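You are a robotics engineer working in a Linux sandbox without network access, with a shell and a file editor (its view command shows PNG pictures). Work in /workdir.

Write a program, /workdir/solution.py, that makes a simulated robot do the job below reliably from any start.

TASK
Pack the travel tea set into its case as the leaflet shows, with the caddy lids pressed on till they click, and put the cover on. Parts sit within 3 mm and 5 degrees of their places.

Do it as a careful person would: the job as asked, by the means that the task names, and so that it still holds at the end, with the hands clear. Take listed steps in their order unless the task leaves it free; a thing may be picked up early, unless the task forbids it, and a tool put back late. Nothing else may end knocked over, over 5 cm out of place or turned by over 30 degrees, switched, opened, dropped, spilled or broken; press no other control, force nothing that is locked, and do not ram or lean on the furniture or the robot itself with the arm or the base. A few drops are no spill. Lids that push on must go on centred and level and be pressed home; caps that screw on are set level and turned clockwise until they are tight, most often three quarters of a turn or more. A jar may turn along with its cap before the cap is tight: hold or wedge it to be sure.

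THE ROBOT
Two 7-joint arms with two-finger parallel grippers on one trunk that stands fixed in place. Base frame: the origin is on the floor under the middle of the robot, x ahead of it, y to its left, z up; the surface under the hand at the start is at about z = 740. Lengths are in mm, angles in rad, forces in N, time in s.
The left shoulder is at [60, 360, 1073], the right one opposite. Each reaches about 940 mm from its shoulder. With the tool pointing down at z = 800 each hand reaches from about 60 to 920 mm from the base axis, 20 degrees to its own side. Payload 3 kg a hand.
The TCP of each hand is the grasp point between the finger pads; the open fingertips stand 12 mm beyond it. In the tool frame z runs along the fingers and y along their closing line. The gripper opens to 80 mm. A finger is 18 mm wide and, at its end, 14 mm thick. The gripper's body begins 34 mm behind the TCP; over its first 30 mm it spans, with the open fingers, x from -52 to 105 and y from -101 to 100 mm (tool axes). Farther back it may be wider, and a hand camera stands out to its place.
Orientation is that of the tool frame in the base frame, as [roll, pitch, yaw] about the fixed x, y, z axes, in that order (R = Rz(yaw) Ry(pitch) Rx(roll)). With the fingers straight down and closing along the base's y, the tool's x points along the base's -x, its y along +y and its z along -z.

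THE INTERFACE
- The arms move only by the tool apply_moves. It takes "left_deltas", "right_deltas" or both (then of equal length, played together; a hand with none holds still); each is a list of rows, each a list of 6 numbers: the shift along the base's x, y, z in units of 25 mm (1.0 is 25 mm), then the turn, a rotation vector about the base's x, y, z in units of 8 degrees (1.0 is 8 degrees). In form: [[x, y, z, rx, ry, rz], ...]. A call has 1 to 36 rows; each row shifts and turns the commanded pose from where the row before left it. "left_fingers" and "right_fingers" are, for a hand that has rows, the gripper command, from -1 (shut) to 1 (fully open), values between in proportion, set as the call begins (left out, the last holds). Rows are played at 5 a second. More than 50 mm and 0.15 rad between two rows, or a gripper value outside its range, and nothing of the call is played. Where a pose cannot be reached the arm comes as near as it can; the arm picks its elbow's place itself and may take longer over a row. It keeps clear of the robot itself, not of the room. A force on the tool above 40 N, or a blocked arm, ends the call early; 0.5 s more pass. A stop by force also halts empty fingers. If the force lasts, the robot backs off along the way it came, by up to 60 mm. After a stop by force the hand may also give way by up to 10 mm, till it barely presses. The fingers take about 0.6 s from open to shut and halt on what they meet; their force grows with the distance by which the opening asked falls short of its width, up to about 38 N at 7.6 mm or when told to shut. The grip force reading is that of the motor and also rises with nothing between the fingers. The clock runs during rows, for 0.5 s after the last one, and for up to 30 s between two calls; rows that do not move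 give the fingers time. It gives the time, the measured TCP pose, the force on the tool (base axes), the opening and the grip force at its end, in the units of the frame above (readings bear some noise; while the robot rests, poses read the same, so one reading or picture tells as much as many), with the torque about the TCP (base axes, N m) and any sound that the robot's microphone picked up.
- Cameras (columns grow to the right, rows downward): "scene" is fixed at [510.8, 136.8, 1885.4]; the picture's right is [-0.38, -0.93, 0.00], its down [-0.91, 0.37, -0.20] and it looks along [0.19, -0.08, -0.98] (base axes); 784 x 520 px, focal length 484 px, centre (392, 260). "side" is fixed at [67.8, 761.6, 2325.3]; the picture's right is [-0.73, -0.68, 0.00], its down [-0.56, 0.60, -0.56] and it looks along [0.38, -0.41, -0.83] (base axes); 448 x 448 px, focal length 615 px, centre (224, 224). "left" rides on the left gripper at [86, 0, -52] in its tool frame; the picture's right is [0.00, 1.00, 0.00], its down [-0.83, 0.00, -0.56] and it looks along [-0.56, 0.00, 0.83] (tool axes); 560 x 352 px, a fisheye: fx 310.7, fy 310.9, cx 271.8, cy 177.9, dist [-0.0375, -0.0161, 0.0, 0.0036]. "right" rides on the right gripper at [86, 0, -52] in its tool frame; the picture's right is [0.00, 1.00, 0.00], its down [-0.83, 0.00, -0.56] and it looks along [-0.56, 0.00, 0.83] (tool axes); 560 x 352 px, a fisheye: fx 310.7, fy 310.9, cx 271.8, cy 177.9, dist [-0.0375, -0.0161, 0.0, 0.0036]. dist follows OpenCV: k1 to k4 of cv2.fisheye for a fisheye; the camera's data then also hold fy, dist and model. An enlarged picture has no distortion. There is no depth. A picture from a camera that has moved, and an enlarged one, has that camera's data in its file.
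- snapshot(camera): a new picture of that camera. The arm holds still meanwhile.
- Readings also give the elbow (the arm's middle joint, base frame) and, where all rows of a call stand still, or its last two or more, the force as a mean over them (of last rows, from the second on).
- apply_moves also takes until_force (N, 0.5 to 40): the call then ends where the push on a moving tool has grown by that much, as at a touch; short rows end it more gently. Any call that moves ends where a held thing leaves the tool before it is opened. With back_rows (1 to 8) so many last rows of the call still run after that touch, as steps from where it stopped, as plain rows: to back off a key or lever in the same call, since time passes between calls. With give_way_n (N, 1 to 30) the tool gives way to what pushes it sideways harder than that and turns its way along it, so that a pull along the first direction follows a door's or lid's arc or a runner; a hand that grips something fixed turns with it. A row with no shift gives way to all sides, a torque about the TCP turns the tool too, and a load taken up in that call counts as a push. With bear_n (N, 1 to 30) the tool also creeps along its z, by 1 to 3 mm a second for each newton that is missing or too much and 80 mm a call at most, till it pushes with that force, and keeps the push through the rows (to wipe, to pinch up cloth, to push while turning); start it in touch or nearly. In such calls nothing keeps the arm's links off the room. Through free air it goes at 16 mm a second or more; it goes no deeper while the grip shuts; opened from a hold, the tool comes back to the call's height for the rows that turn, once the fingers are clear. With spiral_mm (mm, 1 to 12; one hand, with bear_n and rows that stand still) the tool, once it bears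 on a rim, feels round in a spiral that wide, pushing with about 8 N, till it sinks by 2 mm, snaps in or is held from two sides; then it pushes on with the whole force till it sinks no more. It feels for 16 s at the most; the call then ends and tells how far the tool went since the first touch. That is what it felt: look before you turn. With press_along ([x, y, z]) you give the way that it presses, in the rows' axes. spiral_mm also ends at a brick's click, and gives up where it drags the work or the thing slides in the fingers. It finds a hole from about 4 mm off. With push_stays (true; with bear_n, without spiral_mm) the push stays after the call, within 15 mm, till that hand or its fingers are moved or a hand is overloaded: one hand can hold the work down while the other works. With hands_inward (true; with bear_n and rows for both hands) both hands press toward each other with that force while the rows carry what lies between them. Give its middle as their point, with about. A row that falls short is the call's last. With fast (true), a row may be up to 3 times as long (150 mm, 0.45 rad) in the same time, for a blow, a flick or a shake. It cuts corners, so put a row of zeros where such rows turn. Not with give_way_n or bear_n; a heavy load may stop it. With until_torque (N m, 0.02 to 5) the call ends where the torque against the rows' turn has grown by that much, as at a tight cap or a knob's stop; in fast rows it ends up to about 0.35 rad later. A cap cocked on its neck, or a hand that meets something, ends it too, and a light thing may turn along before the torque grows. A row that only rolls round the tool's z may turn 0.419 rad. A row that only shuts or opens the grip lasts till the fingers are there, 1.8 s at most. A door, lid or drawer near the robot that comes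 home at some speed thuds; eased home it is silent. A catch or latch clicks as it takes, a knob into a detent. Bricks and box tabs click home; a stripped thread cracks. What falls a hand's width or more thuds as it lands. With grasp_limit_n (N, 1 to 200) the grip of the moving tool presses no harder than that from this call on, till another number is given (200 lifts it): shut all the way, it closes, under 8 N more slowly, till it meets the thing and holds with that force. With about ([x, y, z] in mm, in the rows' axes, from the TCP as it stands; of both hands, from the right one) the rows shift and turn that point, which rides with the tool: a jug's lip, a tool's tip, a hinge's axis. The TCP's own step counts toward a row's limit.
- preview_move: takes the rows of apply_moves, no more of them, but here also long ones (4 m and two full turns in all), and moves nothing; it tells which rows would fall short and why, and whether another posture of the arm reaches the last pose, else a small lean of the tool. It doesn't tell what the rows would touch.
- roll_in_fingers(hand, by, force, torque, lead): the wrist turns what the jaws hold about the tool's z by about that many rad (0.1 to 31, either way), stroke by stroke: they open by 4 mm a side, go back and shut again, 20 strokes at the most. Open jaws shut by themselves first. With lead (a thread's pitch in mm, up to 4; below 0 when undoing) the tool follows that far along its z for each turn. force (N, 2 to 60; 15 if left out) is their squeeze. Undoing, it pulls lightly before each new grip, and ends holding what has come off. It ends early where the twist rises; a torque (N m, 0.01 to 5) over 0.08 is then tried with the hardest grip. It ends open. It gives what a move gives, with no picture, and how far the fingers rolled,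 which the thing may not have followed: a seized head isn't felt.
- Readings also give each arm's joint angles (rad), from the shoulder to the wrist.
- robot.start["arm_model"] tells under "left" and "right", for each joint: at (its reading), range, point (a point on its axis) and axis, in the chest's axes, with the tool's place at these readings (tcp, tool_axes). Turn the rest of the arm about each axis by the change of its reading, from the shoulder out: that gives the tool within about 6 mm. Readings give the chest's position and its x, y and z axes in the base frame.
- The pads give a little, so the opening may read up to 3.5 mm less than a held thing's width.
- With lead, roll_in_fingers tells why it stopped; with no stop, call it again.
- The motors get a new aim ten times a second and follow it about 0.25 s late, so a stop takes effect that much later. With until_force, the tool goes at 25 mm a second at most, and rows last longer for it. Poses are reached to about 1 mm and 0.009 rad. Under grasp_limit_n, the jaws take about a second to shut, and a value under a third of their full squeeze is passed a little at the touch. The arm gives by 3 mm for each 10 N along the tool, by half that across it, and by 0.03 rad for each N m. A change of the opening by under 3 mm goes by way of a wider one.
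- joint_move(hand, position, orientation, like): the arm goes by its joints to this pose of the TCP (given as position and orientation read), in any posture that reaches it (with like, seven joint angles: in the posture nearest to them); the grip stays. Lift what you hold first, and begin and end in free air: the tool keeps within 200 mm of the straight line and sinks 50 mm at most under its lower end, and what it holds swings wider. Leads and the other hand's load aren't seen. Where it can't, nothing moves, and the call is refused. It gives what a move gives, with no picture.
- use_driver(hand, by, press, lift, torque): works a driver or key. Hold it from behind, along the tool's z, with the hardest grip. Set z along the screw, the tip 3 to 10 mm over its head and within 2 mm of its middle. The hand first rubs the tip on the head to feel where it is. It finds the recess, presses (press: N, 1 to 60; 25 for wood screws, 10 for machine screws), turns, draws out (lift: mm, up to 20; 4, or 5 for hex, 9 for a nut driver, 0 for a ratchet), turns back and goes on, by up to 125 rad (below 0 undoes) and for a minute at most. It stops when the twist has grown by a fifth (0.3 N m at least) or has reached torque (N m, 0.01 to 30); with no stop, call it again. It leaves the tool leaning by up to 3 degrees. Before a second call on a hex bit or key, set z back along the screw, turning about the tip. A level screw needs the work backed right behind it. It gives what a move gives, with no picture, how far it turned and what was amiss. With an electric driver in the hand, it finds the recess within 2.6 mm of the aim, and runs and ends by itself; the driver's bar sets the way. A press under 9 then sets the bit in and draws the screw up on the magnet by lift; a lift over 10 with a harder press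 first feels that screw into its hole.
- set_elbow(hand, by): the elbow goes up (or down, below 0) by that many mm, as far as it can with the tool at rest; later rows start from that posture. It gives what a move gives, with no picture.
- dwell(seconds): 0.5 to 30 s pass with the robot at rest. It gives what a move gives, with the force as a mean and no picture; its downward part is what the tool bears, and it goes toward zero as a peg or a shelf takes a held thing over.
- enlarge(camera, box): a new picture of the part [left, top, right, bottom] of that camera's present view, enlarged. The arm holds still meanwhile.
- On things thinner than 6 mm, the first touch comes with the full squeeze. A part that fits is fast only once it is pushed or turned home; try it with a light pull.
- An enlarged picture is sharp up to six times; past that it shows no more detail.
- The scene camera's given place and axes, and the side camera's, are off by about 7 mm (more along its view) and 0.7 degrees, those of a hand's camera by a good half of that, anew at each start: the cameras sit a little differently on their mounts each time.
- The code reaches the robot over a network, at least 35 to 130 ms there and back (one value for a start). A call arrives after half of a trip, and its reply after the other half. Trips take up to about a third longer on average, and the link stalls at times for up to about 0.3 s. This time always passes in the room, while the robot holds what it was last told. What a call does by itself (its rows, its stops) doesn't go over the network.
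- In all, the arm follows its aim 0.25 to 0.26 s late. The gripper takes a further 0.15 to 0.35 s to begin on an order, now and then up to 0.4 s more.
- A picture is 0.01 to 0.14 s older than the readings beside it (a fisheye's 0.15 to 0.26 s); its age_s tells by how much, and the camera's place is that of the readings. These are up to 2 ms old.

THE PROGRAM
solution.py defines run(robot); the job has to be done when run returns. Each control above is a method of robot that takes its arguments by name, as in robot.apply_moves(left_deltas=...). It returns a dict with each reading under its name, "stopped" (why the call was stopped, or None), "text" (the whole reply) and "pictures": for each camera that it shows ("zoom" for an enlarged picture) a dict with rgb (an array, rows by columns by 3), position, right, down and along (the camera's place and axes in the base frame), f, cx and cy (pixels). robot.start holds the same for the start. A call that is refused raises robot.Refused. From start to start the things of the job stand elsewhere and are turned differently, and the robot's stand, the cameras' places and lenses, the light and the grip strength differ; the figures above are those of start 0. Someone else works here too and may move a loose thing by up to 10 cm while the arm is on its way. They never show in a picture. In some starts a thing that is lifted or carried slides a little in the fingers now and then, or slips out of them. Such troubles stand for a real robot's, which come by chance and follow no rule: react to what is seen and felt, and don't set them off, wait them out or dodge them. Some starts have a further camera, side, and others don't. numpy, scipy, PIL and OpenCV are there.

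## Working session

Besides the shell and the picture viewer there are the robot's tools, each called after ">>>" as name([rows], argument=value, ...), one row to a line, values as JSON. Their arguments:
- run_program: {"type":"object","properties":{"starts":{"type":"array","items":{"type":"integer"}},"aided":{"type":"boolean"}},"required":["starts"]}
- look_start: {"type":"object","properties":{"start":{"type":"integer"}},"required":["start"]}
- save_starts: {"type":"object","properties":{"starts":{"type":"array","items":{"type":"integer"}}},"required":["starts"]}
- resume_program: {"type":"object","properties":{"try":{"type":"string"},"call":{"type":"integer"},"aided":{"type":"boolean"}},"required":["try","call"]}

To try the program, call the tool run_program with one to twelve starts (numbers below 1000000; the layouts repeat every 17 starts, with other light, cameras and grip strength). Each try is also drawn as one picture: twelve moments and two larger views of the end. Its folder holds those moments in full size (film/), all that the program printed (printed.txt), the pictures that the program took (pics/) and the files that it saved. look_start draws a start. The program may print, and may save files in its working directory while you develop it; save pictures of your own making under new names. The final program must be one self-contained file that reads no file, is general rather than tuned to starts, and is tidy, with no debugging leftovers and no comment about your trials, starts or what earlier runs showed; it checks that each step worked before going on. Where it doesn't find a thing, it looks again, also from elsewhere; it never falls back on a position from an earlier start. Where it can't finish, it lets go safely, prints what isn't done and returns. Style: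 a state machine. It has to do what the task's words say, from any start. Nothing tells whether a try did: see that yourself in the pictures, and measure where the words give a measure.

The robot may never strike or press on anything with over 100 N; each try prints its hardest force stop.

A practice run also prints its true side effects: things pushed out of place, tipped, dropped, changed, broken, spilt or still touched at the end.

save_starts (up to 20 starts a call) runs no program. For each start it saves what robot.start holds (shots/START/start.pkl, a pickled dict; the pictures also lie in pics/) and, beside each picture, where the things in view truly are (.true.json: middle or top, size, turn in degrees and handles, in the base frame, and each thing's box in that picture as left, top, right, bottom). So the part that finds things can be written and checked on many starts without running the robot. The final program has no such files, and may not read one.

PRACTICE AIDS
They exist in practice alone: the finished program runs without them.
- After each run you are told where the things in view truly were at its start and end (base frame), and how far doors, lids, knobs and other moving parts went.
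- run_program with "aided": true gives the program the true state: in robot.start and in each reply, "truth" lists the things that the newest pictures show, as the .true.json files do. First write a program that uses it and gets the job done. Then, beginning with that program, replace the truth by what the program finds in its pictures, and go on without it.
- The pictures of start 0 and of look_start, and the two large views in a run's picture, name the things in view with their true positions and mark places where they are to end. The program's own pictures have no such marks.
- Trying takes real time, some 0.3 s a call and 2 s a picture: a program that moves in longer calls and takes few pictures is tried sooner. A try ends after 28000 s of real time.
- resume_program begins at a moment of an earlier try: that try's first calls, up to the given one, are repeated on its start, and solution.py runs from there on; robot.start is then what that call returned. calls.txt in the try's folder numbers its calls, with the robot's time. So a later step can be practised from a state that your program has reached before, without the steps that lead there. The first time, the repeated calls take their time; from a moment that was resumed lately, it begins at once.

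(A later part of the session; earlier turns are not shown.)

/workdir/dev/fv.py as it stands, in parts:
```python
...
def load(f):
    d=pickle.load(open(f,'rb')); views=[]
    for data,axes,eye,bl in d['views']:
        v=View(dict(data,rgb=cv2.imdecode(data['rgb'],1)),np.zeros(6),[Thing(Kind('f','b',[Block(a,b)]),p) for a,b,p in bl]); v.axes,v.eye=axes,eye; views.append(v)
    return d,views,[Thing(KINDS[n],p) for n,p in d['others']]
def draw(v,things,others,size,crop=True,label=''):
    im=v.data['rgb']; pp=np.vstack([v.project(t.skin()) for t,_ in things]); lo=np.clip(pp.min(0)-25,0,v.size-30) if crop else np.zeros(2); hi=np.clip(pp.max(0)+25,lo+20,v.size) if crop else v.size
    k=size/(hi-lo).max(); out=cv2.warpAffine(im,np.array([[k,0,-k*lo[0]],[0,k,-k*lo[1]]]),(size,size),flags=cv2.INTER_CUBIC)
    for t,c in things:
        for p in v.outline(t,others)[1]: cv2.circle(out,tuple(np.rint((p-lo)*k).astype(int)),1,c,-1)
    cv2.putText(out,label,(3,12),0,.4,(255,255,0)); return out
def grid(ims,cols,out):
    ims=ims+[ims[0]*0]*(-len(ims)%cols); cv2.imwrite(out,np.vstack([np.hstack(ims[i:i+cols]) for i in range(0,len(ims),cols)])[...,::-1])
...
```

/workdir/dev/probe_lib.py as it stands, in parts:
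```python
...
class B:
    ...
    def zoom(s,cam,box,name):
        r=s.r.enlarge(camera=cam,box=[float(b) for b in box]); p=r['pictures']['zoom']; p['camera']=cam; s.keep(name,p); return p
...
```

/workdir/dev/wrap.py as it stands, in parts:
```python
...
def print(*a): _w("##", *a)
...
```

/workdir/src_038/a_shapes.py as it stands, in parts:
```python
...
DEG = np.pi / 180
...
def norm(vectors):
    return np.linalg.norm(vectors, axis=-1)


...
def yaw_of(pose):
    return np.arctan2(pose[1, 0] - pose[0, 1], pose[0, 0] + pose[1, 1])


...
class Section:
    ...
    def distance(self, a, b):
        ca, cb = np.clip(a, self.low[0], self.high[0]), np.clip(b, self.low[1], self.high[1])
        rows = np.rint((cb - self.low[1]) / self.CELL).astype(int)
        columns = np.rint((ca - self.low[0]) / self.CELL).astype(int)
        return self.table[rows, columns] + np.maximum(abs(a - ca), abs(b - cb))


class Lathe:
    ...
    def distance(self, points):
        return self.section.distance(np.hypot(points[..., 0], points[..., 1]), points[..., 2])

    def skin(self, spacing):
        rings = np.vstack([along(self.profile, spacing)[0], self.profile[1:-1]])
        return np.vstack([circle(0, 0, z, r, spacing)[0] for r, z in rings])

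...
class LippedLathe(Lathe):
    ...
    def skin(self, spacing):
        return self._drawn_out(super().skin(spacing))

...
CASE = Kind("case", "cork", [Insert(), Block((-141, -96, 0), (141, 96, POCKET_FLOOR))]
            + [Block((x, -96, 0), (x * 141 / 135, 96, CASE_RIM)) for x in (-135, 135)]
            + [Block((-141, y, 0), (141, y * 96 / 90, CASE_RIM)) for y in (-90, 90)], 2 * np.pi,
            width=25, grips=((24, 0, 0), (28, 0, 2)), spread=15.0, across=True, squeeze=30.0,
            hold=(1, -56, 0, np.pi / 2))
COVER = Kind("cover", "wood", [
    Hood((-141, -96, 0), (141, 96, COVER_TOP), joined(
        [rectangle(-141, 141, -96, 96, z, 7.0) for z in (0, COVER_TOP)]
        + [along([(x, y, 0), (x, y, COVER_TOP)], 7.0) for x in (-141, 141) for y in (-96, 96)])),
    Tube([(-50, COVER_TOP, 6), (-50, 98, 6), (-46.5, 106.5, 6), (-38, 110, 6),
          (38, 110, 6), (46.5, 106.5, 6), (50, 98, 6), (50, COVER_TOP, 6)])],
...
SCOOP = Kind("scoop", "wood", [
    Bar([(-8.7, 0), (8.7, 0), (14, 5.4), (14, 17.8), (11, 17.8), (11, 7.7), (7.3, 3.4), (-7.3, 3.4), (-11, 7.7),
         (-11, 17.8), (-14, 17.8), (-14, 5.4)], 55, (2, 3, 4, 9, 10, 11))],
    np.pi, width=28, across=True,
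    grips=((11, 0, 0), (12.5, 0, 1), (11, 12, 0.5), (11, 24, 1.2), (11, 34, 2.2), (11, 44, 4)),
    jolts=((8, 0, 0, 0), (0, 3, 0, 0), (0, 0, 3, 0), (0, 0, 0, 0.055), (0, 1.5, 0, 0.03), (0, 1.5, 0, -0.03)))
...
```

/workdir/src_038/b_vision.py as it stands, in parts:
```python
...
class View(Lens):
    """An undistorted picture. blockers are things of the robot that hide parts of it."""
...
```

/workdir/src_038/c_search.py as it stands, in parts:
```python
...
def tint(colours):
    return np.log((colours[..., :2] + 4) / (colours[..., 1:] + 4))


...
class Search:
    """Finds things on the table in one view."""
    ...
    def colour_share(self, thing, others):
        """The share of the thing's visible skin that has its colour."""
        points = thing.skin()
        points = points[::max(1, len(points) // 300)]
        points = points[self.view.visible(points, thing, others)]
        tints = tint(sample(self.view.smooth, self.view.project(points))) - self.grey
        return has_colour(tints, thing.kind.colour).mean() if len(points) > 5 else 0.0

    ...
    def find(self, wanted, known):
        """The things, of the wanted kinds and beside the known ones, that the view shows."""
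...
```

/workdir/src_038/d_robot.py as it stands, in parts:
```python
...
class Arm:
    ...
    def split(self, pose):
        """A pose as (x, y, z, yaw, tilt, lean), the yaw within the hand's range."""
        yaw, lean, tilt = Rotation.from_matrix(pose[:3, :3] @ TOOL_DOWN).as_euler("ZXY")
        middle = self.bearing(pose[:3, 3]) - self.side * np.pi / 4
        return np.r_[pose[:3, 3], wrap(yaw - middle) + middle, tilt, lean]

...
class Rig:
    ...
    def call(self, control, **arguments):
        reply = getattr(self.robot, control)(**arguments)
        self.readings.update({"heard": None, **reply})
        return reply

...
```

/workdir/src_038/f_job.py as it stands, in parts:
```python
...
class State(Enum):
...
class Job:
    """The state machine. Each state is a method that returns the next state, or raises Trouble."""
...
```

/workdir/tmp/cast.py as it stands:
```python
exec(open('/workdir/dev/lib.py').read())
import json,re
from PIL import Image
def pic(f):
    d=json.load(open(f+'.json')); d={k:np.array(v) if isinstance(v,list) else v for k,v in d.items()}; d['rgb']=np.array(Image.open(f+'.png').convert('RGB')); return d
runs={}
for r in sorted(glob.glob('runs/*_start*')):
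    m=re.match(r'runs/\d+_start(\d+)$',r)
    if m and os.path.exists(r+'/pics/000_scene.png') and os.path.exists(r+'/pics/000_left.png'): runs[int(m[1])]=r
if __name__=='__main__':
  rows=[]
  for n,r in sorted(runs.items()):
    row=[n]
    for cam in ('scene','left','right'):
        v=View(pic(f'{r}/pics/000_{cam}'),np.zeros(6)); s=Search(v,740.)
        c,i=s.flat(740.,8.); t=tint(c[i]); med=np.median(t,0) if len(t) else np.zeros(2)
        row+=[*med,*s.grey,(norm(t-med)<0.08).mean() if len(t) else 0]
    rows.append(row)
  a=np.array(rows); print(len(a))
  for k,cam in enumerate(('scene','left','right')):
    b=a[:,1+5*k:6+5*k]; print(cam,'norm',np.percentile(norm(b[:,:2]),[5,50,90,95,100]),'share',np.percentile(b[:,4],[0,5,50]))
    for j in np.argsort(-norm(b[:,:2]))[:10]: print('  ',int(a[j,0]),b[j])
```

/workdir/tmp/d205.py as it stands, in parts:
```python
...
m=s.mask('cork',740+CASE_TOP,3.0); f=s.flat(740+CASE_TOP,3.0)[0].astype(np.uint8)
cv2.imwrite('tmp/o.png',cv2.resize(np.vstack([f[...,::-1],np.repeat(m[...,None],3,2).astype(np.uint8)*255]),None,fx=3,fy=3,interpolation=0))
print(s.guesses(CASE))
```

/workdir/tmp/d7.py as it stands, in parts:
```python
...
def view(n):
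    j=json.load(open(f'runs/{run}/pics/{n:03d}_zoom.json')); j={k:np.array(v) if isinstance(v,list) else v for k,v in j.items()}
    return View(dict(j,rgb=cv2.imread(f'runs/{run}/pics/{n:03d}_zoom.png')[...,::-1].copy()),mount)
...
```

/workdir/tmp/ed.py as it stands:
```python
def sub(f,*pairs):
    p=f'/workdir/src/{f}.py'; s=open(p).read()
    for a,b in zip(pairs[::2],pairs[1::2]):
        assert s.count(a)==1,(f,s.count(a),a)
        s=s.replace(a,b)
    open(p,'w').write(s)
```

View /workdir/runs/039_start210/film.png

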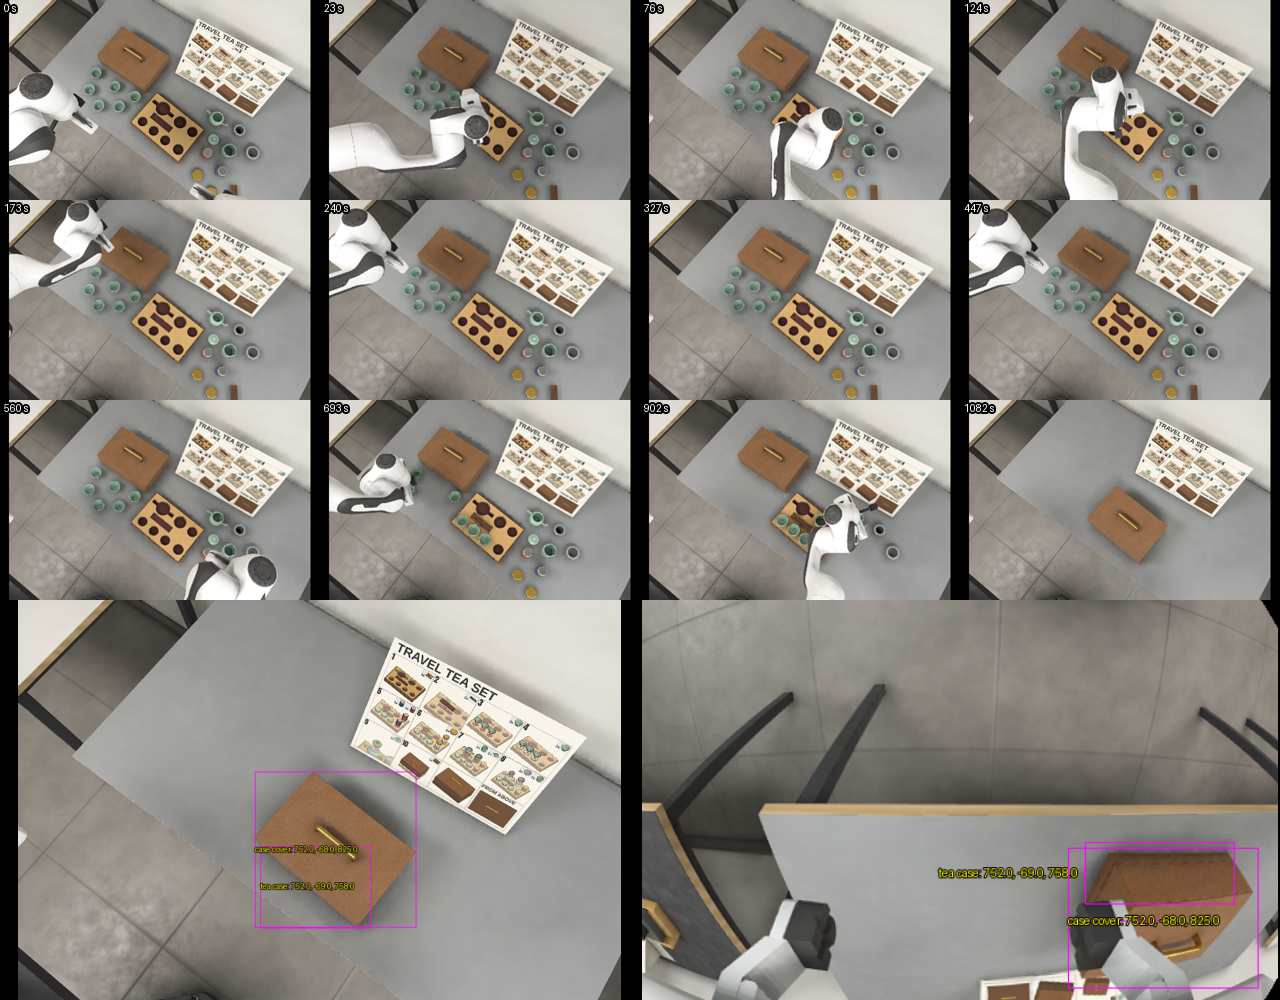

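```bash
cd /workdir && cat mk.sh dev/wrap.py dev/drv14.py; grep -n "^SCOOP\|^CASE\|^COVER" -A3 src/a_shapes.py; grep -n "def viewpoint" -A16 src/d_robot.py; grep -n "def swing" -A22 src/d_robot.py;  grep -n "def park" -A22 src/d_robot.py; head -30 src/a_shapes.py; grep -n "View(" src/*.py
```

```text
#!/bin/bash
cd /workdir; cat src/*.py ${1:+dev/$1.py} ${2:+dev/$2.py} > solution.py; python -m py_compile solution.py && wc -l solution.py


# ======================= DEV WRAPPER (not part of the final program)
import os, time as _time, pickle as _pickle, traceback as _tb, builtins as _bi
np.set_printoptions(precision=1, suppress=True, linewidth=200)
_log = open("log.txt", "w", buffering=1)
def _w(*a): _bi.print(*a, file=_log)
def print(*a): _w("##", *a)
_D = dict(n=0, truth=None, job=None, fits=0)
_call = Rig.call; _T0 = _time.time()
def _c(self, control, **k):
    if _time.time() - _T0 > _D.get("cap", 95) * 60: raise SystemError("DEV TIME CAP")
    r = _call(self, control, **k); _D["n"] += 1
    if r.get("truth"):
        _D["truth"] = r["truth"]; _open_truth.write(repr((_D["n"], r["truth"])) + "\n")
        if k.get("camera") == "scene" and control == "snapshot":
            for x in r["truth"]:
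                c = np.array(x.get("centre", x.get("top", (0, 0, 0))), float); old = _D.setdefault("seen", {}).setdefault(x["name"], [])
                if _D["n"] > 4 and old and min(norm(c - o) for o in old) > 5 and not (_D["job"] and _D["job"].case and overlaps(Thing(CUP, upright(*c)), [_D["job"].case]) and x["name"] != "tea case"): _w("  TRUTH new place", x["name"], c)
                old.append(c)
    if control not in ("enlarge", "snapshot"):
        for a in self.arms:
            if f"{a.name}_deltas" in k or k.get("hand") == a.name:
                rows = np.array(k.get(f"{a.name}_deltas", np.zeros((1, 6))))
                o = {x: v for x, v in k.items() if "deltas" not in x}
                snd = [l for l in r["text"].split("\n") if "sound" in l.lower() or "heard" in l.lower() or "micro" in l.lower()]
                _w(f"  c{_D['n']} t{r['t']:.1f} {a.name[0]} n{len(rows)} d{rows.sum(0)[:3]*25} -> {a.pose[:3,3]} ytl{a.split(a.pose)[3:]/DEG} F{np.array(a.reading('contact_force'))} w{a.width} g{a.reading('gripper_force')} j{np.round(a.reading('joint angles')[:3],1).tolist()}", o or "", (r["stopped"] or "").replace("stopped in ", "STOP ")[:70], snd or "")
                if "spiral_mm" in k: print("spiral")
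                extra = [l for l in r["text"].split("\n") if l.strip() and not l.startswith(("left", "right", "chest", "t:", "truth"))]
                if extra: _open_text.write(f"--- c{_D['n']} {a.reading('joint angles')}\n" + "\n".join(extra)[:900] + "\n")
                if extra and not r["stopped"] and not snd: _w("    TEXT", " | ".join(extra)[:200])
    for cam, data in r.get("pictures", {}).items(): data["call"] = _D["n"]
    return r
_open_truth = open("truth.txt", "w", buffering=1)
_open_text = open("texts.txt", "w", buffering=1)
Rig.call = _c
_refit = Job.refit
def _rf(self, thing, views, *a, **k):
    before = thing.pose.copy(); others = self.others(thing)
    state = dict(kind=thing.kind.name, pose=before, others=[(o.kind.name, o.pose.copy()) for o in others], args=a, kw=k,
                 views=[(dict(v.data, rgb=cv2.imencode(".png", v.data["rgb"])[1]), v.axes, v.eye, [(b.kind.solids[0].low, b.kind.solids[0].high, b.pose) for b in v.blockers]) for v in views])
    ok = _refit(self, thing, views, *a, **k); d = difference(thing.pose, before); _D["fits"] += 1
    state.update(ok=ok, after=thing.pose.copy()); tag = f"f{_D['fits']:03d}_{_D.get('state','')}_{thing.kind.name.replace(' ','_')}"
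    _pickle.dump(state, open(tag + ".pkl", "wb"))
    _w(f"  {tag} c{views[0].data.get('call')} ok={ok} m{thing.match:.2f} at{thing.position} yaw{yaw_of(thing.pose)/DEG:.2f} lean{lean_of(thing.pose)/DEG:.1f} moved{d[:3]} {d[3:]/DEG}")
    return ok
Job.refit = _rf
_fh = fit_held
def fit_held(thing, view, others, closing):
    before = thing.pose.copy(); v = view
    state = dict(kind=thing.kind.name, pose=before, others=[(o.kind.name, o.pose.copy()) for o in others], closing=closing, ok=True,
                 views=[(dict(v.data, rgb=cv2.imencode(".png", v.data["rgb"])[1]), v.axes, v.eye, [(b.kind.solids[0].low, b.kind.solids[0].high, b.pose) for b in v.blockers])])
    m = _fh(thing, view, others, closing); d = difference(thing.pose, before); _D["fits"] += 1
    state.update(after=thing.pose.copy()); tag = f"f{_D['fits']:03d}_carry_{thing.kind.name.replace(' ','_')}"
    _pickle.dump(state, open(tag + ".pkl", "wb"))
    _w(f"  {tag} c{v.data.get('call')} HELD m{m:.2f} at{thing.position} yaw{yaw_of(thing.pose)/DEG:.2f} lean{lean_of(thing.pose)/DEG:.1f} moved{d[:3]} {d[3:]/DEG}")
    if norm(d[:3]) > 2.5 or norm(d[3:]) > 2.5 * DEG or m < 0.55: print("held", tag, f"m{m:.2f}", d[:3], d[3:] / DEG)
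    return m
_ff = find_fallen
def find_fallen(kind, site, views, known, table, places):
    t0 = _time.process_time(); r = _ff(kind, site, views, known, table, places); tag = f"e{_D['n']:03d}_{kind.name.replace(' ','_')}"
    _pickle.dump(dict(kind=kind.name, site=site, table=table, places=places, others=[(o.kind.name, o.pose.copy()) for o in known], pose=r and r.pose.copy(), truth=_D["truth"],
        views=[(dict(v.data, rgb=cv2.imencode(".png", v.data["rgb"])[1]), v.axes, v.eye, [(b.kind.solids[0].low, b.kind.solids[0].high, b.pose) for b in v.blockers]) for v in views]), open(tag + ".pkl", "wb"))
    _w(f"  FOUND {tag} site{site} ->", r and f"{r.middle} lean{lean_of(r.pose)/DEG:.0f} m{r.match:.2f}", f"cpu{_time.process_time()-t0:.0f}"); return r
_fc = find_cover
def find_cover(search):
    r = _fc(search); _w("  FOUND cover", r and f"{r.middle} yaw{yaw_of(r.pose)/DEG:.1f} lean{lean_of(r.pose)/DEG:.1f} m{r.match:.2f}"); return r
def _dump(self, name):
    if self.case: _pickle.dump(dict(table=self.table, top=self.table_top, mounts=self.rig.mounts, case=self.case.pose, loose=[(t.kind.name, t.pose) for t in self.loose],
        packed=[s.thing.pose if s.thing else None for s in self.slots]), open(f"s{_D['n']:03d}_{name}.pkl", "wb"))
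_pan = Rig.panorama
def _pn(self, *a, **k):
    v = _pan(self, *a, **k); _pickle.dump((dict(v.data, rgb=cv2.imencode(".png", v.data["rgb"])[1]), self.mounts["scene"]), open(f"p{_D['n']:03d}.pkl", "wb")); return v
Rig.panorama = _pn
def _state(name):
    f = getattr(Job, name)
    def g(self):
        _D["state"] = name; _D["job"] = self; t = _time.process_time()
        _w(f"{name.upper()} {self.slot.name if self.slot else ''}")
        if name == "grasp" and _D["truth"] and not os.environ.get("NOSNAP"): self.rig.call("snapshot", camera="scene")
        if name == "survey" or name == "recover": _dump(self, name)
        r = f(self)
        if name == "choose" and self.plan and r is not State.FINISH:
            _w(f"  plan {self.plan.arm.name} {self.plan.thing.kind.name} at{self.plan.thing.position} to{self.plan.goal[:3,3]} lean{lean_of(self.plan.thing.pose)/DEG:.0f}>{lean_of(self.plan.goal)/DEG:.0f} cost{self.plan.cost:.1f} {self.plan.manner.name} grasp{self.plan.grasp[:3,3]} open{self.plan.opening} cpu{_time.process_time()-t:.1f}")
        if name == "calibrate": _w("  case", self.case.position.round(2).tolist(), yaw_of(self.case.pose)/DEG, {k: np.r_[v[:3], v[3:]/DEG].round(2).tolist() for k, v in self.rig.mounts.items()})
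        if name == "survey": _w("  " + "; ".join(f"{t.kind.name} {t.position} {yaw_of(t.pose)/DEG:.0f} m{t.match:.2f}" for t in self.loose))
        if name in ("verify", "inspect"): _dump(self, name)
        if name == "verify" and self.slot:
            m = inverse(self.case.pose @ upright(*self.slot.place)) @ self.plan.thing.pose
            print(self.slot.name, m[:3, 3], round(lean_of(m) / DEG, 1), round(yaw_of(m) / DEG, 1), f"m{self.plan.thing.match:.2f}", "" if self.slot.thing else "CORRECT")
        if name == "inspect": print("inspect", self.inspected, [f"{s.name[:9]} {self.misfit(s, s.thing):.2f}" for s in self.topmost()])
        if name == "locate": _w("  LOCATED missing", [k.name for k in self.missing()], "odd", [(t.kind.name, t.position, round(lean_of(t.pose)/DEG)) for t in self.loose if not self.stands_on_table(t)])
        return r
    setattr(Job, name, g)
for _s in State:
    if _s is not State.DONE: _state(_s.name.lower())
def run(robot):
    _pickle.dump({k: v for k, v in robot.start.items()}, open("start.pkl", "wb"))
    try: Job(robot).run()
    except Exception:
        _w(_tb.format_exc()); _bi.print(_tb.format_exc()[-700:])


# dev driver: lays things on their sides, pushes them, stands them up; moves the cover aside and puts it on
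import random as _random
_D.update(cap=30, pushes=0, cover=0); _Q = [INFUSER, STRAINER, PITCHER, RED_CADDY]
_ch = Job.choose
def _lay(self, t):
    P, best = self.planner(t), None
    for arm, (pick, room) in P.picks.items():
        for s, i in np.argwhere(pick < 9)[::3]:
            g = P.grasps[s, i]
            for a in (-65, -55, 55, 65):
                axes = rot((t.pose @ g)[:3, 1] * a * DEG) @ t.pose[:3, :3]
                goal = make_pose(t.position - axes[:, 2] * (1, 1, 0) * t.kind.height / 2 - UP * (t.kind.skin @ axes[2]).min(), axes)
                c = -abs(a) / 3 + pick[s, i] + P.rate_tools(arm, (goal @ g)[None], np.array([True]))[0][0]
                if c < 40 and (not best or c < best.cost): best = P.plan(arm, goal, g, room[s, i], c)
    return best
def _go(self, plan, what):
    _w("DRIVER", what, plan and (plan.arm.name, plan.thing.middle, (plan.goal - plan.thing.pose)[:3, 3], (plan.thing.pose @ plan.grasp)[:3, 3], plan.arm.split(plan.thing.pose @ plan.grasp)[3:] / DEG))
    self.plan, self.slot = plan, None
    return State.APPROACH if plan else State.CHOOSE
def ch(self):
    top = [t for t in self.loose if t.toppled]
    if top and _D["pushes"] < 1:
        _D["pushes"] += 1
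        return _go(self, self.push_plan(top[0]), "push " + top[0].kind.name)
    if top and self.patience > 4: return _ch(self)
    self.patience = PATIENCE
    if _Q and not top:
        kind = _Q.pop(0); _D["pushes"] = 0
        return _go(self, _lay(self, min((t for t in self.loose if t.kind is kind), key=lambda t: norm(t.position - (800, 100, 740)))), "lay " + kind.name)
    return State.FINISH
Job.choose = ch
276:CASE_TOP, CASE_RIM, POCKET_FLOOR, SLOT_FLOOR, COVER_TOP = 36.0, 26.0, 18.0, 29.0, 80.5
277-POCKETS = {"cup 1": (-98, -56, 22), "cup 2": (-32, -56, 22), "cup 3": (34, -56, 22),
278-           "blue": (103, -50, 23), "red": (103, 50, 23), "pitcher": (34, 50, 28), "teapot": (-66, 50, 33)}
279:SCOOP_SLOT, TEAPOT_SLOT = (-86, 26, -20, 10), (-126, -6, 41, 59)
280-
281-
282-def depth_in_pockets(points):
--
381:CASE = Kind("case", "cork", [Insert(), Block((-141, -96, 0), (141, 96, POCKET_FLOOR))]
382-            + [Block((x, -96, 0), (x * 141 / 135, 96, CASE_RIM)) for x in (-135, 135)]
383-            + [Block((-141, y, 0), (141, y * 96 / 90, CASE_RIM)) for y in (-90, 90)], 2 * np.pi,
384-            width=25, grips=((24, 0, 0), (28, 0, 2)), spread=15.0, across=True, squeeze=30.0,
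--
386:COVER = Kind("cover", "wood", [
387-    Hood((-141, -96, 0), (141, 96, COVER_TOP), joined(
388-        [rectangle(-141, 141, -96, 96, z, 7.0) for z in (0, COVER_TOP)]
389-        + [along([(x, y, 0), (x, y, COVER_TOP)], 7.0) for x in (-141, 141) for y in (-96, 96)])),
--
393:SCOOP = Kind("scoop", "wood", [
394-    Bar([(-8.7, 0), (8.7, 0), (14, 5.4), (14, 17.8), (11, 17.8), (11, 7.7), (7.3, 3.4), (-7.3, 3.4), (-11, 7.7),
395-         (-11, 17.8), (-14, 17.8), (-14, 5.4)], 55, (2, 3, 4, 9, 10, 11))],
396-    np.pi, width=28, across=True,
183:    def viewpoint(self, target, distance, axes):
184-        """The tool pose from which the camera looks at the target; far out, it looks more aslant than asked."""
185-        across = unit(np.cross(target - self.shoulder, UP))
186-        for slant in np.arange(0, 50, 4) * DEG:
187-            turned = rot(across * slant) @ axes
188-            level, sight = target - turned @ CAMERA_PLACE, turned @ CAMERA_AXIS
189-            pose = make_pose(level - max(distance, (level[2] - HIGH) / min(sight[2], -0.3)) * sight, turned)
190-            if self.reaches(pose, 15):
191-                return pose
192-        return None
193-
194-
195-def hand_part(block, tool):
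196-    foot = np.r_[(block.low[:2] + block.high[:2]) / 2, block.low[2]]
197-    return Thing(Kind("hand", "black", [Block(block.low - foot, block.high - foot)]), tool @ make_pose(foot))
198-
199-
148:    def swing(self, target, **options):
149-        """Goes to about the target, high over the table, with the fingers open."""
150-        self.leave_home()
151-        stops = self.way(shifted(self.pose, UP * max(HIGH - self.pose[2, 3], 0)), target)[0]
152-        self.move(*stops, slack=30.0, opening=FULL_OPENING, **options)
153-
154-    def by_joints(self, pose):
155-        """For the way between home and ready: the upper arm passes the vertical, where rows may flip the shoulder."""
156-        self.rig.call("joint_move", hand=self.name, position=pose[:3, 3].tolist(), like=ELBOW_UP,
157-                      orientation=Rotation.from_matrix(pose[:3, :3]).as_euler("xyz").tolist())
158-
159-    def leave_home(self):
160-        if self.is_near(self.home, 30):
161-            self.by_joints(self.ready)
162-
163-    def park(self):
164-        """Goes home, out of the scene camera's view of the table."""
165-        if not self.is_near(self.home, 30):
166-            self.swing(self.ready, rest=0)
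167-            self.by_joints(self.home)
168-
169-    def trim(self, target, point=np.zeros(3), tolerance=0.5, turn=0.9 * DEG, tries=4):
170-        """Brings a point of the tool's frame to where the target has it. A turn smaller than the given one is left."""
163:    def park(self):
164-        """Goes home, out of the scene camera's view of the table."""
165-        if not self.is_near(self.home, 30):
166-            self.swing(self.ready, rest=0)
167-            self.by_joints(self.home)
168-
169-    def trim(self, target, point=np.zeros(3), tolerance=0.5, turn=0.9 * DEG, tries=4):
170-        """Brings a point of the tool's frame to where the target has it. A turn smaller than the given one is left."""
171-        for _ in range(tries):
172-            miss = carry(target, point) - carry(self.pose, point)
173-            if norm(difference(target, self.pose)[3:]) > turn:
174-                self.move(target)
175-            elif norm(miss * (1, 1, 0.6)) > tolerance:
176-                self.move(shifted(self.pose, miss))
177-            else:
178-                return
179-
180-    def grip(self, opening, rows=4, **options):
181-        self.apply(np.zeros((rows, 6)), opening, **options)
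182-
183-    def viewpoint(self, target, distance, axes):
184-        """The tool pose from which the camera looks at the target; far out, it looks more aslant than asked."""
185-        across = unit(np.cross(target - self.shoulder, UP))
"""Packs the travel tea set into its case in the leaflet's order and puts the cover on.

Lengths are in mm and angles in rad. A pose is a 4 x 4 matrix in the base frame.
Every thing has a 3-D model that is fitted to the edges in the pictures.
"""
from dataclasses import dataclass
from enum import Enum, auto
from functools import cached_property
from itertools import islice

import cv2
import numpy as np
from scipy.optimize import least_squares, linear_sum_assignment
from scipy.spatial.transform import Rotation

DEG = np.pi / 180
UP = np.array([0.0, 0.0, 1.0])
UPSIDE_DOWN = np.diag([1.0, -1.0, -1.0])


# ---------------------------------------------------------------- poses

def rot(vector):
    return Rotation.from_rotvec(vector).as_matrix()


def rotvec(matrix):
    return Rotation.from_matrix(matrix).as_rotvec()


src/b_vision.py:43:class View(Lens):
src/b_vision.py:65:        return View(data, self.mount, self.blockers)
src/d_robot.py:237:        return View(data, self.mounts[camera], blockers)
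src/d_robot.py:260:        return View(whole, self.mounts["scene"])
src/f_job.py:516:        scene = View(self.rig.call("snapshot", camera="scene")["pictures"]["scene"], self.rig.mounts["scene"])
```

```bash
cd /workdir/tmp && cat ed.py && python - <<'E'
from ed import sub
sub("c_search", '''def has_colour(tints, colour):''', '''def colour_cast(image):
    """The tint that a camera gives to grey, from its whole view of the mostly grey room."""
    return np.median(tint(image[::4, ::4].astype(float)).reshape(-1, 2), 0)


def has_colour(tints, colour):''',
'''        tints = tint(colours[inside])
        self.grey = np.median(np.vstack([tints[norm(tints) < 0.25], (0, 0)]), 0)
''','''        tints, cast = tint(colours[inside]), view.data["cast"]
        self.grey = np.median(np.vstack([tints[norm(tints - cast) < 0.25], cast]), 0)
''')
sub("d_robot", '''for camera in ("scene", "left", "right")}
''','''for camera in ("scene", "left", "right")}
        self.casts = {camera: colour_cast(robot.start["pictures"][camera]["rgb"]) for camera in self.mounts}
''','''    def _enlarge(self, camera, low, high):''','''    def _view(self, camera, data, blockers=()):
        return View(dict(data, cast=self.casts[camera]), self.mounts[camera], blockers)

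    def _enlarge(self, camera, low, high):''',
'''        return View(data, self.mounts[camera], blockers)''','''        return self._view(camera, data, blockers)''',
'''        return View(whole, self.mounts["scene"])''','''        return self._view("scene", whole)''',
'''    def look(self, camera, points):''','''    def scene(self):
        return self._view("scene", self.call("snapshot", camera="scene")["pictures"]["scene"])

    def look(self, camera, points):''')
sub("f_job", '''        scene = View(self.rig.call("snapshot", camera="scene")["pictures"]["scene"], self.rig.mounts["scene"])
        guesses = Search(scene, self.table).guesses(CASE)
''','''        guesses = Search(self.rig.scene(), self.table).guesses(CASE)
''')
E
cd /workdir; cat > dev/drv15.py <<'E'


# dev driver: stop at the first choice
Job.choose = lambda self: State.FINISH
E
./mk.sh wrap drv15
cat > tmp/cast2.py <<'E'
__name__='x'
exec(open('/workdir/tmp/cast.py').read())
runs.update({int(p.split('/')[1]):p for p in glob.glob('shots/*')})
for cam in ('scene','left','right'):
    rows=[]
    for n,r in sorted(runs.items()):
        d=pic(f'{r}/pics/000_{cam}'); c=colour_cast(d['rgb']); s=Search(View(dict(d,cast=c),np.zeros(6)),740.); s0=Search(View(dict(d,cast=np.zeros(2)),np.zeros(6)),740.)
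        rows.append([n,*c,*s.grey,*s0.grey])
    a=np.array(rows); print(cam,len(a),'cast-grey',np.percentile(norm(a[:,1:3]-a[:,3:5]),[50,95,100]),'new-old',np.percentile(norm(a[:,5:7]-a[:,3:5]),[50,95,100]).round(3).tolist()); print(a[np.argsort(-norm(a[:,5:7]-a[:,3:5]))[:3]])
E
python tmp/cast2.py
```

```text
def sub(f,*pairs):
    p=f'/workdir/src/{f}.py'; s=open(p).read()
    for a,b in zip(pairs[::2],pairs[1::2]):
        assert s.count(a)==1,(f,s.count(a),a)
        s=s.replace(a,b)
    open(p,'w').write(s)
2462 solution.pyTraceback (most recent call last):
  File "/workdir/tmp/cast2.py", line 2, in <module>
    exec(open('/workdir/tmp/cast.py').read())
    ~~~~^^^^^^^^^^^^^^^^^^^^^^^^^^^^^^^^^^^^^
  File "<string>", line 1, in <module>
  File "<string>", line 3, in <module>
  File "<string>", line 1578, in <module>
    return _process_class(cls, init, repr, eq, order, unsafe_hash,
                          frozen, match_args, kw_only, slots,
                          weakref_slot)
    and _is_type(type, cls, dataclasses, dataclasses.KW_ONLY,
        ~~~~~~~~^^^^^^^^^^^^^^^^^^^^^^^^^^^^^^^^^^^^^^^^^^^^^
                 _is_kw_only))):
                 ^^^^^^^^^^^^
    ns = sys.modules.get(cls.__module__).__dict__
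         ^^^^^^^^^^^^^^^^^^^^^^^^^^^^^^^^^^^^^^^^
AttributeError: 'NoneType' object has no attribute '__dict__'. Did you mean: '__dir__'?
```

>>> run_program(starts=[205,210])

```text
start 205: the program ran to its end; ended at 108 s after 42 calls; force stops 0; side effects: none; picture: runs/041_start205/film.png
truly, at the start (base frame, mm): tea case middle [741.0, -70.0, 758.0], turned -90.0 degrees; small teapot middle [919.0, -213.0, 765.0], turned -64.0 degrees; tall infuser middle [903.0, -364.0, 761.0], turned -86.0 degrees; small teapot lid middle [825.0, -264.0, 753.0], turned -88.0 degrees; tea pitcher middle [821.0, -372.0, 769.0], turned -81.0 degrees; shallow strainer middle [884.0, -478.0, 753.0], turned -62.0 degrees; tasting cup middle [635.0, 171.0, 756.0], turned -90.0 degrees; tasting cup middle [663.0, 257.0, 756.0], turned -77.0 degrees; tasting cup middle [643.0, 348.0, 756.0], turned -111.0 degrees; tasting cup middle [753.0, 157.0, 756.0], turned -102.0 degrees; tasting cup middle [759.0, 231.0, 756.0], turned -95.0 degrees; tasting cup middle [761.0, 363.0, 756.0], turned -102.0 degrees; red tea caddy middle [743.0, -265.0, 769.0], turned -102.0 degrees; blue tea caddy middle [719.0, -330.0, 769.0], turned -86.0 degrees; tea scoop middle [732.0, -446.0, 749.0], turned 14.0 degrees; case cover middle [918.0, 298.0, 799.0], turned -92.0 degrees
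truly, at the end (base frame, mm): tea case middle [741.0, -70.0, 758.0], turned -90.0 degrees; small teapot middle [919.0, -213.0, 765.0], turned -64.0 degrees; tall infuser middle [903.0, -364.0, 761.0], turned -86.0 degrees; small teapot lid middle [825.0, -264.0, 753.0], turned -88.0 degrees; tea pitcher middle [821.0, -372.0, 769.0], turned -81.0 degrees; shallow strainer middle [884.0, -478.0, 753.0], turned -62.0 degrees; tasting cup middle [635.0, 171.0, 756.0], turned -90.0 degrees; tasting cup middle [663.0, 257.0, 756.0], turned -77.0 degrees; tasting cup middle [643.0, 348.0, 756.0], turned -111.0 degrees; tasting cup middle [753.0, 157.0, 756.0], turned -102.0 degrees; tasting cup middle [759.0, 231.0, 756.0], turned -95.0 degrees; tasting cup middle [761.0, 363.0, 756.0], turned -102.0 degrees; red tea caddy middle [743.0, -265.0, 769.0], turned -102.0 degrees; blue tea caddy middle [719.0, -330.0, 769.0], turned -86.0 degrees; tea scoop middle [732.0, -446.0, 749.0], turned 14.0 degrees; case cover middle [918.0, 298.0, 799.0], turned -92.0 degrees

start 210: the program ran to its end; ended at 162 s after 61 calls; force stops 0; side effects: none; picture: runs/041_start210/film.png
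truly, at the start (base frame, mm): tea case middle [752.0, -69.0, 758.0], turned -95.0 degrees; small teapot middle [911.0, -231.0, 765.0], turned -95.0 degrees; tall infuser middle [920.0, -341.0, 761.0], turned -87.0 degrees; small teapot lid middle [827.0, -272.0, 753.0], turned -82.0 degrees; tea pitcher middle [815.0, -349.0, 769.0], turned -93.0 degrees; shallow strainer middle [872.0, -440.0, 753.0], turned -80.0 degrees; tasting cup middle [699.0, 165.0, 756.0], turned -87.0 degrees; tasting cup middle [647.0, 246.0, 756.0], turned -98.0 degrees; tasting cup middle [682.0, 332.0, 756.0], turned -74.0 degrees; tasting cup middle [780.0, 134.0, 756.0], turned -89.0 degrees; tasting cup middle [763.0, 243.0, 756.0], turned -87.0 degrees; tasting cup middle [767.0, 361.0, 756.0], turned -87.0 degrees; red tea caddy middle [753.0, -277.0, 769.0], turned -87.0 degrees; blue tea caddy middle [724.0, -368.0, 769.0], turned -102.0 degrees; tea scoop middle [663.0, -473.0, 749.0], turned 33.0 degrees; case cover middle [925.0, 250.0, 799.0], turned -90.0 degrees
truly, at the end (base frame, mm): tea case middle [752.0, -69.0, 758.0], turned -95.0 degrees; small teapot middle [911.0, -231.0, 765.0], turned -95.0 degrees; tall infuser middle [920.0, -341.0, 761.0], turned -87.0 degrees; small teapot lid middle [827.0, -272.0, 753.0], turned -82.0 degrees; tea pitcher middle [815.0, -349.0, 769.0], turned -93.0 degrees; shallow strainer middle [872.0, -440.0, 753.0], turned -80.0 degrees; tasting cup middle [699.0, 165.0, 756.0], turned -87.0 degrees; tasting cup middle [647.0, 246.0, 756.0], turned -98.0 degrees; tasting cup middle [682.0, 332.0, 756.0], turned -74.0 degrees; tasting cup middle [780.0, 134.0, 756.0], turned -89.0 degrees; tasting cup middle [763.0, 243.0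, 756.0], turned -87.0 degrees; tasting cup middle [767.0, 361.0, 756.0], turned -87.0 degrees; red tea caddy middle [753.0, -277.0, 769.0], turned -87.0 degrees; blue tea caddy middle [724.0, -368.0, 769.0], turned -102.0 degrees; tea scoop middle [663.0, -473.0, 749.0], turned 33.0 degrees; case cover middle [925.0, 250.0, 799.0], turned -90.0 degrees
```

```bash
cd /workdir; sed -i "s/^__name__='x'/NO=1/" tmp/cast2.py; sed -i "s/if __name__=='__main__':/if 'NO' not in globals():/" tmp/cast.py; python tmp/cast2.py; grep -v "^  c[0-9]" runs/041_start205/log.txt runs/041_start210/log.txt -h | cut -c1-900; ls runs/041_start210/*.pkl
```

```text
scene 71 cast-grey [0.03 0.04 0.04] new-old [0.0, 0.0, 0.275]
[[205.    -0.22  -0.09  -0.24  -0.11  -0.02   0.05]
 [102.    -0.15  -0.09  -0.17  -0.11  -0.17  -0.11]
 [189.    -0.05  -0.05  -0.08  -0.06  -0.08  -0.06]]
left 71 cast-grey [0.04 0.05 0.05] new-old [0.0, 0.001, 0.003]
[[214.     0.17   0.14   0.14   0.11   0.14   0.11]
 [178.     0.02   0.1    0.     0.08   0.     0.08]
 [207.     0.05   0.11   0.02   0.08   0.02   0.08]]
right 71 cast-grey [0.04 0.06 0.07] new-old [0.001, 0.001, 0.002]
[[ 15.    -0.11  -0.07  -0.13  -0.09  -0.13  -0.09]
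 [195.     0.04   0.12   0.     0.08   0.     0.08]
 [ 13.     0.04   0.06  -0.     0.    -0.     0.  ]]
CALIBRATE 
  case [741.49, -69.87, 740.46] -89.9328263084554 {'scene': [-6.93, 0.61, 1.26, 0.33, 0.16, -0.15], 'left': [0.81, 3.38, -2.66, 0.33, 0.22, 0.16], 'right': [-1.24, -1.99, 9.47, 0.01, 0.1, -0.0]}
SURVEY 
  f001_survey_case cNone ok=True m0.97 at[741.5 -69.8 740.5] yaw-89.93 lean0.0 moved[ 0.  0. -0.] [-0. -0.  0.]
  cover [917.9 298.1 740.5] 88 m0.89; teapot [ 919.2 -214.   740.5] -64 m0.91; pitcher [ 821.8 -372.5  740.5] -82 m0.90; scoop [ 732.3 -446.1  740.5] 14 m0.89; strainer [ 884.8 -478.1  740.5] -0 m0.90; infuser [ 903.5 -363.7  740.5] -0 m0.80; red caddy [ 743.8 -264.8  740.5] 0 m0.82; caddy lid [ 630.9 -372.   740.5] -0 m0.82; blue caddy [ 719.2 -329.7  740.5] 0 m0.75; cup [758.9 231.2 740.5] -0 m0.82; caddy lid [ 630.7 -292.1  740.5] -0 m0.75; cup [753.3 156.4 740.5] -0 m0.80; cup [760.7 363.1 740.5] -0 m0.77; cup [663.2 256.8 740.5] -0 m0.77; cup [635.6 170.2 740.5] -0 m0.75; cup [642.6 347.2 740.5] -0 m0.71; teapot lid [ 825.1 -264.   740.5] 0 m0.69
FINISH 
## Not done: scoop, lower cup 1, lower cup 2, lower cup 3, upper cup 1, upper cup 2, upper cup 3, blue caddy, red caddy, lid of the blue caddy, lid of the red caddy, pitcher, teapot, strainer, infuser, teapot lid, cover
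CALIBRATE 
  case [751.67, -68.46, 740.38] -94.47740356725693 {'scene': [0.51, 0.29, 0.99, -0.46, 0.63, 0.14], 'left': [0.1, 2.75, -2.58, 0.23, 0.12, 0.1], 'right': [-0.27, -1.62, -5.12, 0.12, 0.34, 0.07]}
SURVEY 
  f001_survey_case cNone ok=True m0.99 at[751.7 -68.5 740.4] yaw-94.49 lean0.0 moved[ 0.  -0.1  0. ] [ 0. -0. -0.]
  cover [924.9 250.6 740.4] 90 m0.89; teapot [ 910.4 -231.3  740.4] -95 m0.92; pitcher [ 815.1 -348.2  740.4] -94 m0.82; strainer [ 871.7 -439.7  740.4] -0 m0.81; infuser [ 919.6 -340.6  740.4] -0 m0.84; cup [766.1 361.2 740.4] -0 m0.86; cup [681.8 331.9 740.4] -0 m0.83; red caddy [ 752.7 -277.   740.4] 0 m0.70; cup [779.1 134.5 740.4] -0 m0.79; teapot lid [ 826.5 -271.7  740.4] 0 m0.83; cup [698.4 165.6 740.4] -0 m0.78; blue caddy [ 723.1 -366.6  740.4] 0 m0.65; cup [646.6 246.  740.4] -0 m0.74; cup [763.  243.3 740.4] -0 m0.73; caddy lid [ 628.2 -381.6  740.4] 0 m0.67; caddy lid [ 655.7 -295.5  740.4] 0 m0.64
LOCATE 
  FOUND e052_scoop site[749.1 -38.2 799.4] -> None cpu13
  LOCATED missing [] odd []
FINISH 
## Not done: scoop, lower cup 1, lower cup 2, lower cup 3, upper cup 1, upper cup 2, upper cup 3, blue caddy, red caddy, lid of the blue caddy, lid of the red caddy, pitcher, teapot, strainer, infuser, teapot lid, cover
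runs/041_start210/e052_scoop.pkl
runs/041_start210/f001_survey_case.pkl
runs/041_start210/p036.pkl
runs/041_start210/p045.pkl
runs/041_start210/s036_survey.pkl
runs/041_start210/start.pkl
```

```bash
cd /workdir; ls runs/039_start210/pics | sed -n 60,80p | tr '\n' ' '; cat > tmp/d210.py <<'E'
NO=1
exec(open('/workdir/tmp/cast.py').read())
s=pickle.load(open('runs/041_start210/s036_survey.pkl','rb'))
d,views,others=load('runs/041_start210/e052_scoop.pkl')
cast=colour_cast(pic('runs/039_start210/pics/000_left')['rgb']); ims=[]
for n in (57,59,93,127):
    f=glob.glob(f'runs/039_start210/pics/{n+1:03d}*.json')[0][:-5]
    v=View(dict(pic(f),cast=cast),s['mounts']['left']); S=Search(v,s['table'])
    r=S.find([SCOOP],others); print(f,[(t.position,yaw_of(t.pose)/DEG,t.match,t.edges_seen,S.colour_share(t,others),min(o.distance(t.skin()).min() for o in others)) for t in r])
    ims.append(draw(v,[(t,(255,0,0)) for t in r]+[(o,(0,255,0)) for o in others if o.kind is COVER],others,600,False))
grid(ims,2,'tmp/o.png')
E
python tmp/d210.py
```

```text
070_zoom.png 073_zoom.json 073_zoom.png 076_zoom.json 076_zoom.png 077_zoom.json 077_zoom.png 078_zoom.json 078_zoom.png 079_zoom.json 079_zoom.png 080_zoom.json 080_zoom.png 081_zoom.json 081_zoom.png 082_zoom.json 082_zoom.png 084_zoom.json 084_zoom.png 085_zoom.json 085_zoom.png Traceback (most recent call last):
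  File "/workdir/tmp/d210.py", line 7, in <module>
    f=glob.glob(f'runs/039_start210/pics/{n+1:03d}*.json')[0][:-5]
      ~~~~~~~~~~~~~~~~~~~~~~~~~~~~~~~~~~~~~~~~~~~~~~~~~~~~^^^
IndexError: list index out of range
```

View /workdir/tmp/o.png

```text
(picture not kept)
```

```bash
cd /workdir; cat > tmp/d210.py <<'E'
NO=1
exec(open('/workdir/tmp/cast.py').read())
s=pickle.load(open('runs/041_start210/s036_survey.pkl','rb'))
d,views,others=load('runs/041_start210/e052_scoop.pkl')
cast=colour_cast(pic('runs/039_start210/pics/000_left')['rgb']); ims=[]
for run,ns in (('039',(57,59,93,127)),('041',(56,58,57,59))):
  calls=[int(l.split()[0]) for l in open(f'runs/{run}_start210/calls.txt') if 'enlarge' in l]
  files=dict(zip(calls,sorted(glob.glob(f'runs/{run}_start210/pics/*zoom.json'))))
  for n in ns:
    if n not in files: continue
    f=files[n][:-5]
    v=View(dict(pic(f),cast=cast),s['mounts']['left']); S=Search(v,s['table'])
    r=S.find([SCOOP],others); print(f,v.eye,[(t.position,yaw_of(t.pose)/DEG,t.match,t.edges_seen,S.colour_share(t,others),min(o.distance(t.skin()).min() for o in others)) for t in r])
    ims.append(draw(v,[(t,(255,0,0)) for t in r]+[(o,(0,255,0)) for o in others if o.kind is COVER],others,600,False)[:400])
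grid(ims,2,'tmp/o.png')
E
python tmp/d210.py
```

```text
runs/039_start210/pics/070_zoom [ 596.45  376.64 1102.84] []
runs/039_start210/pics/073_zoom [ 725.57  345.46 1080.05] [(array([1081.28,  348.17,  740.38]), np.float64(91.24142410799566), 0.7235993146896362, 56, np.float64(0.5517241379310345), np.float64(45.18996134163376))]
runs/039_start210/pics/112_zoom [ 727.88  344.86 1080.85] [(array([1081.43,  347.96,  740.38]), np.float64(91.56895544524451), 0.6570282578468323, 50, np.float64(0.5757575757575758), np.float64(45.02741248624716))]
runs/039_start210/pics/151_zoom [ 727.88  344.86 1081.05] [(array([1078.6 ,  348.38,  740.38]), np.float64(89.919329715484), 0.7680726051330566, 45, np.float64(0.5), np.float64(43.59674601901065))]
runs/041_start210/pics/070_zoom [ 596.53  375.74 1101.75] []
runs/041_start210/pics/073_zoom [ 725.57  345.48 1080.15] [(array([1081.33,  346.59,  740.38]), np.float64(91.38607783977837), 0.6202831864356995, 46, np.float64(0.5357142857142857), np.float64(45.10139160490553))]
```

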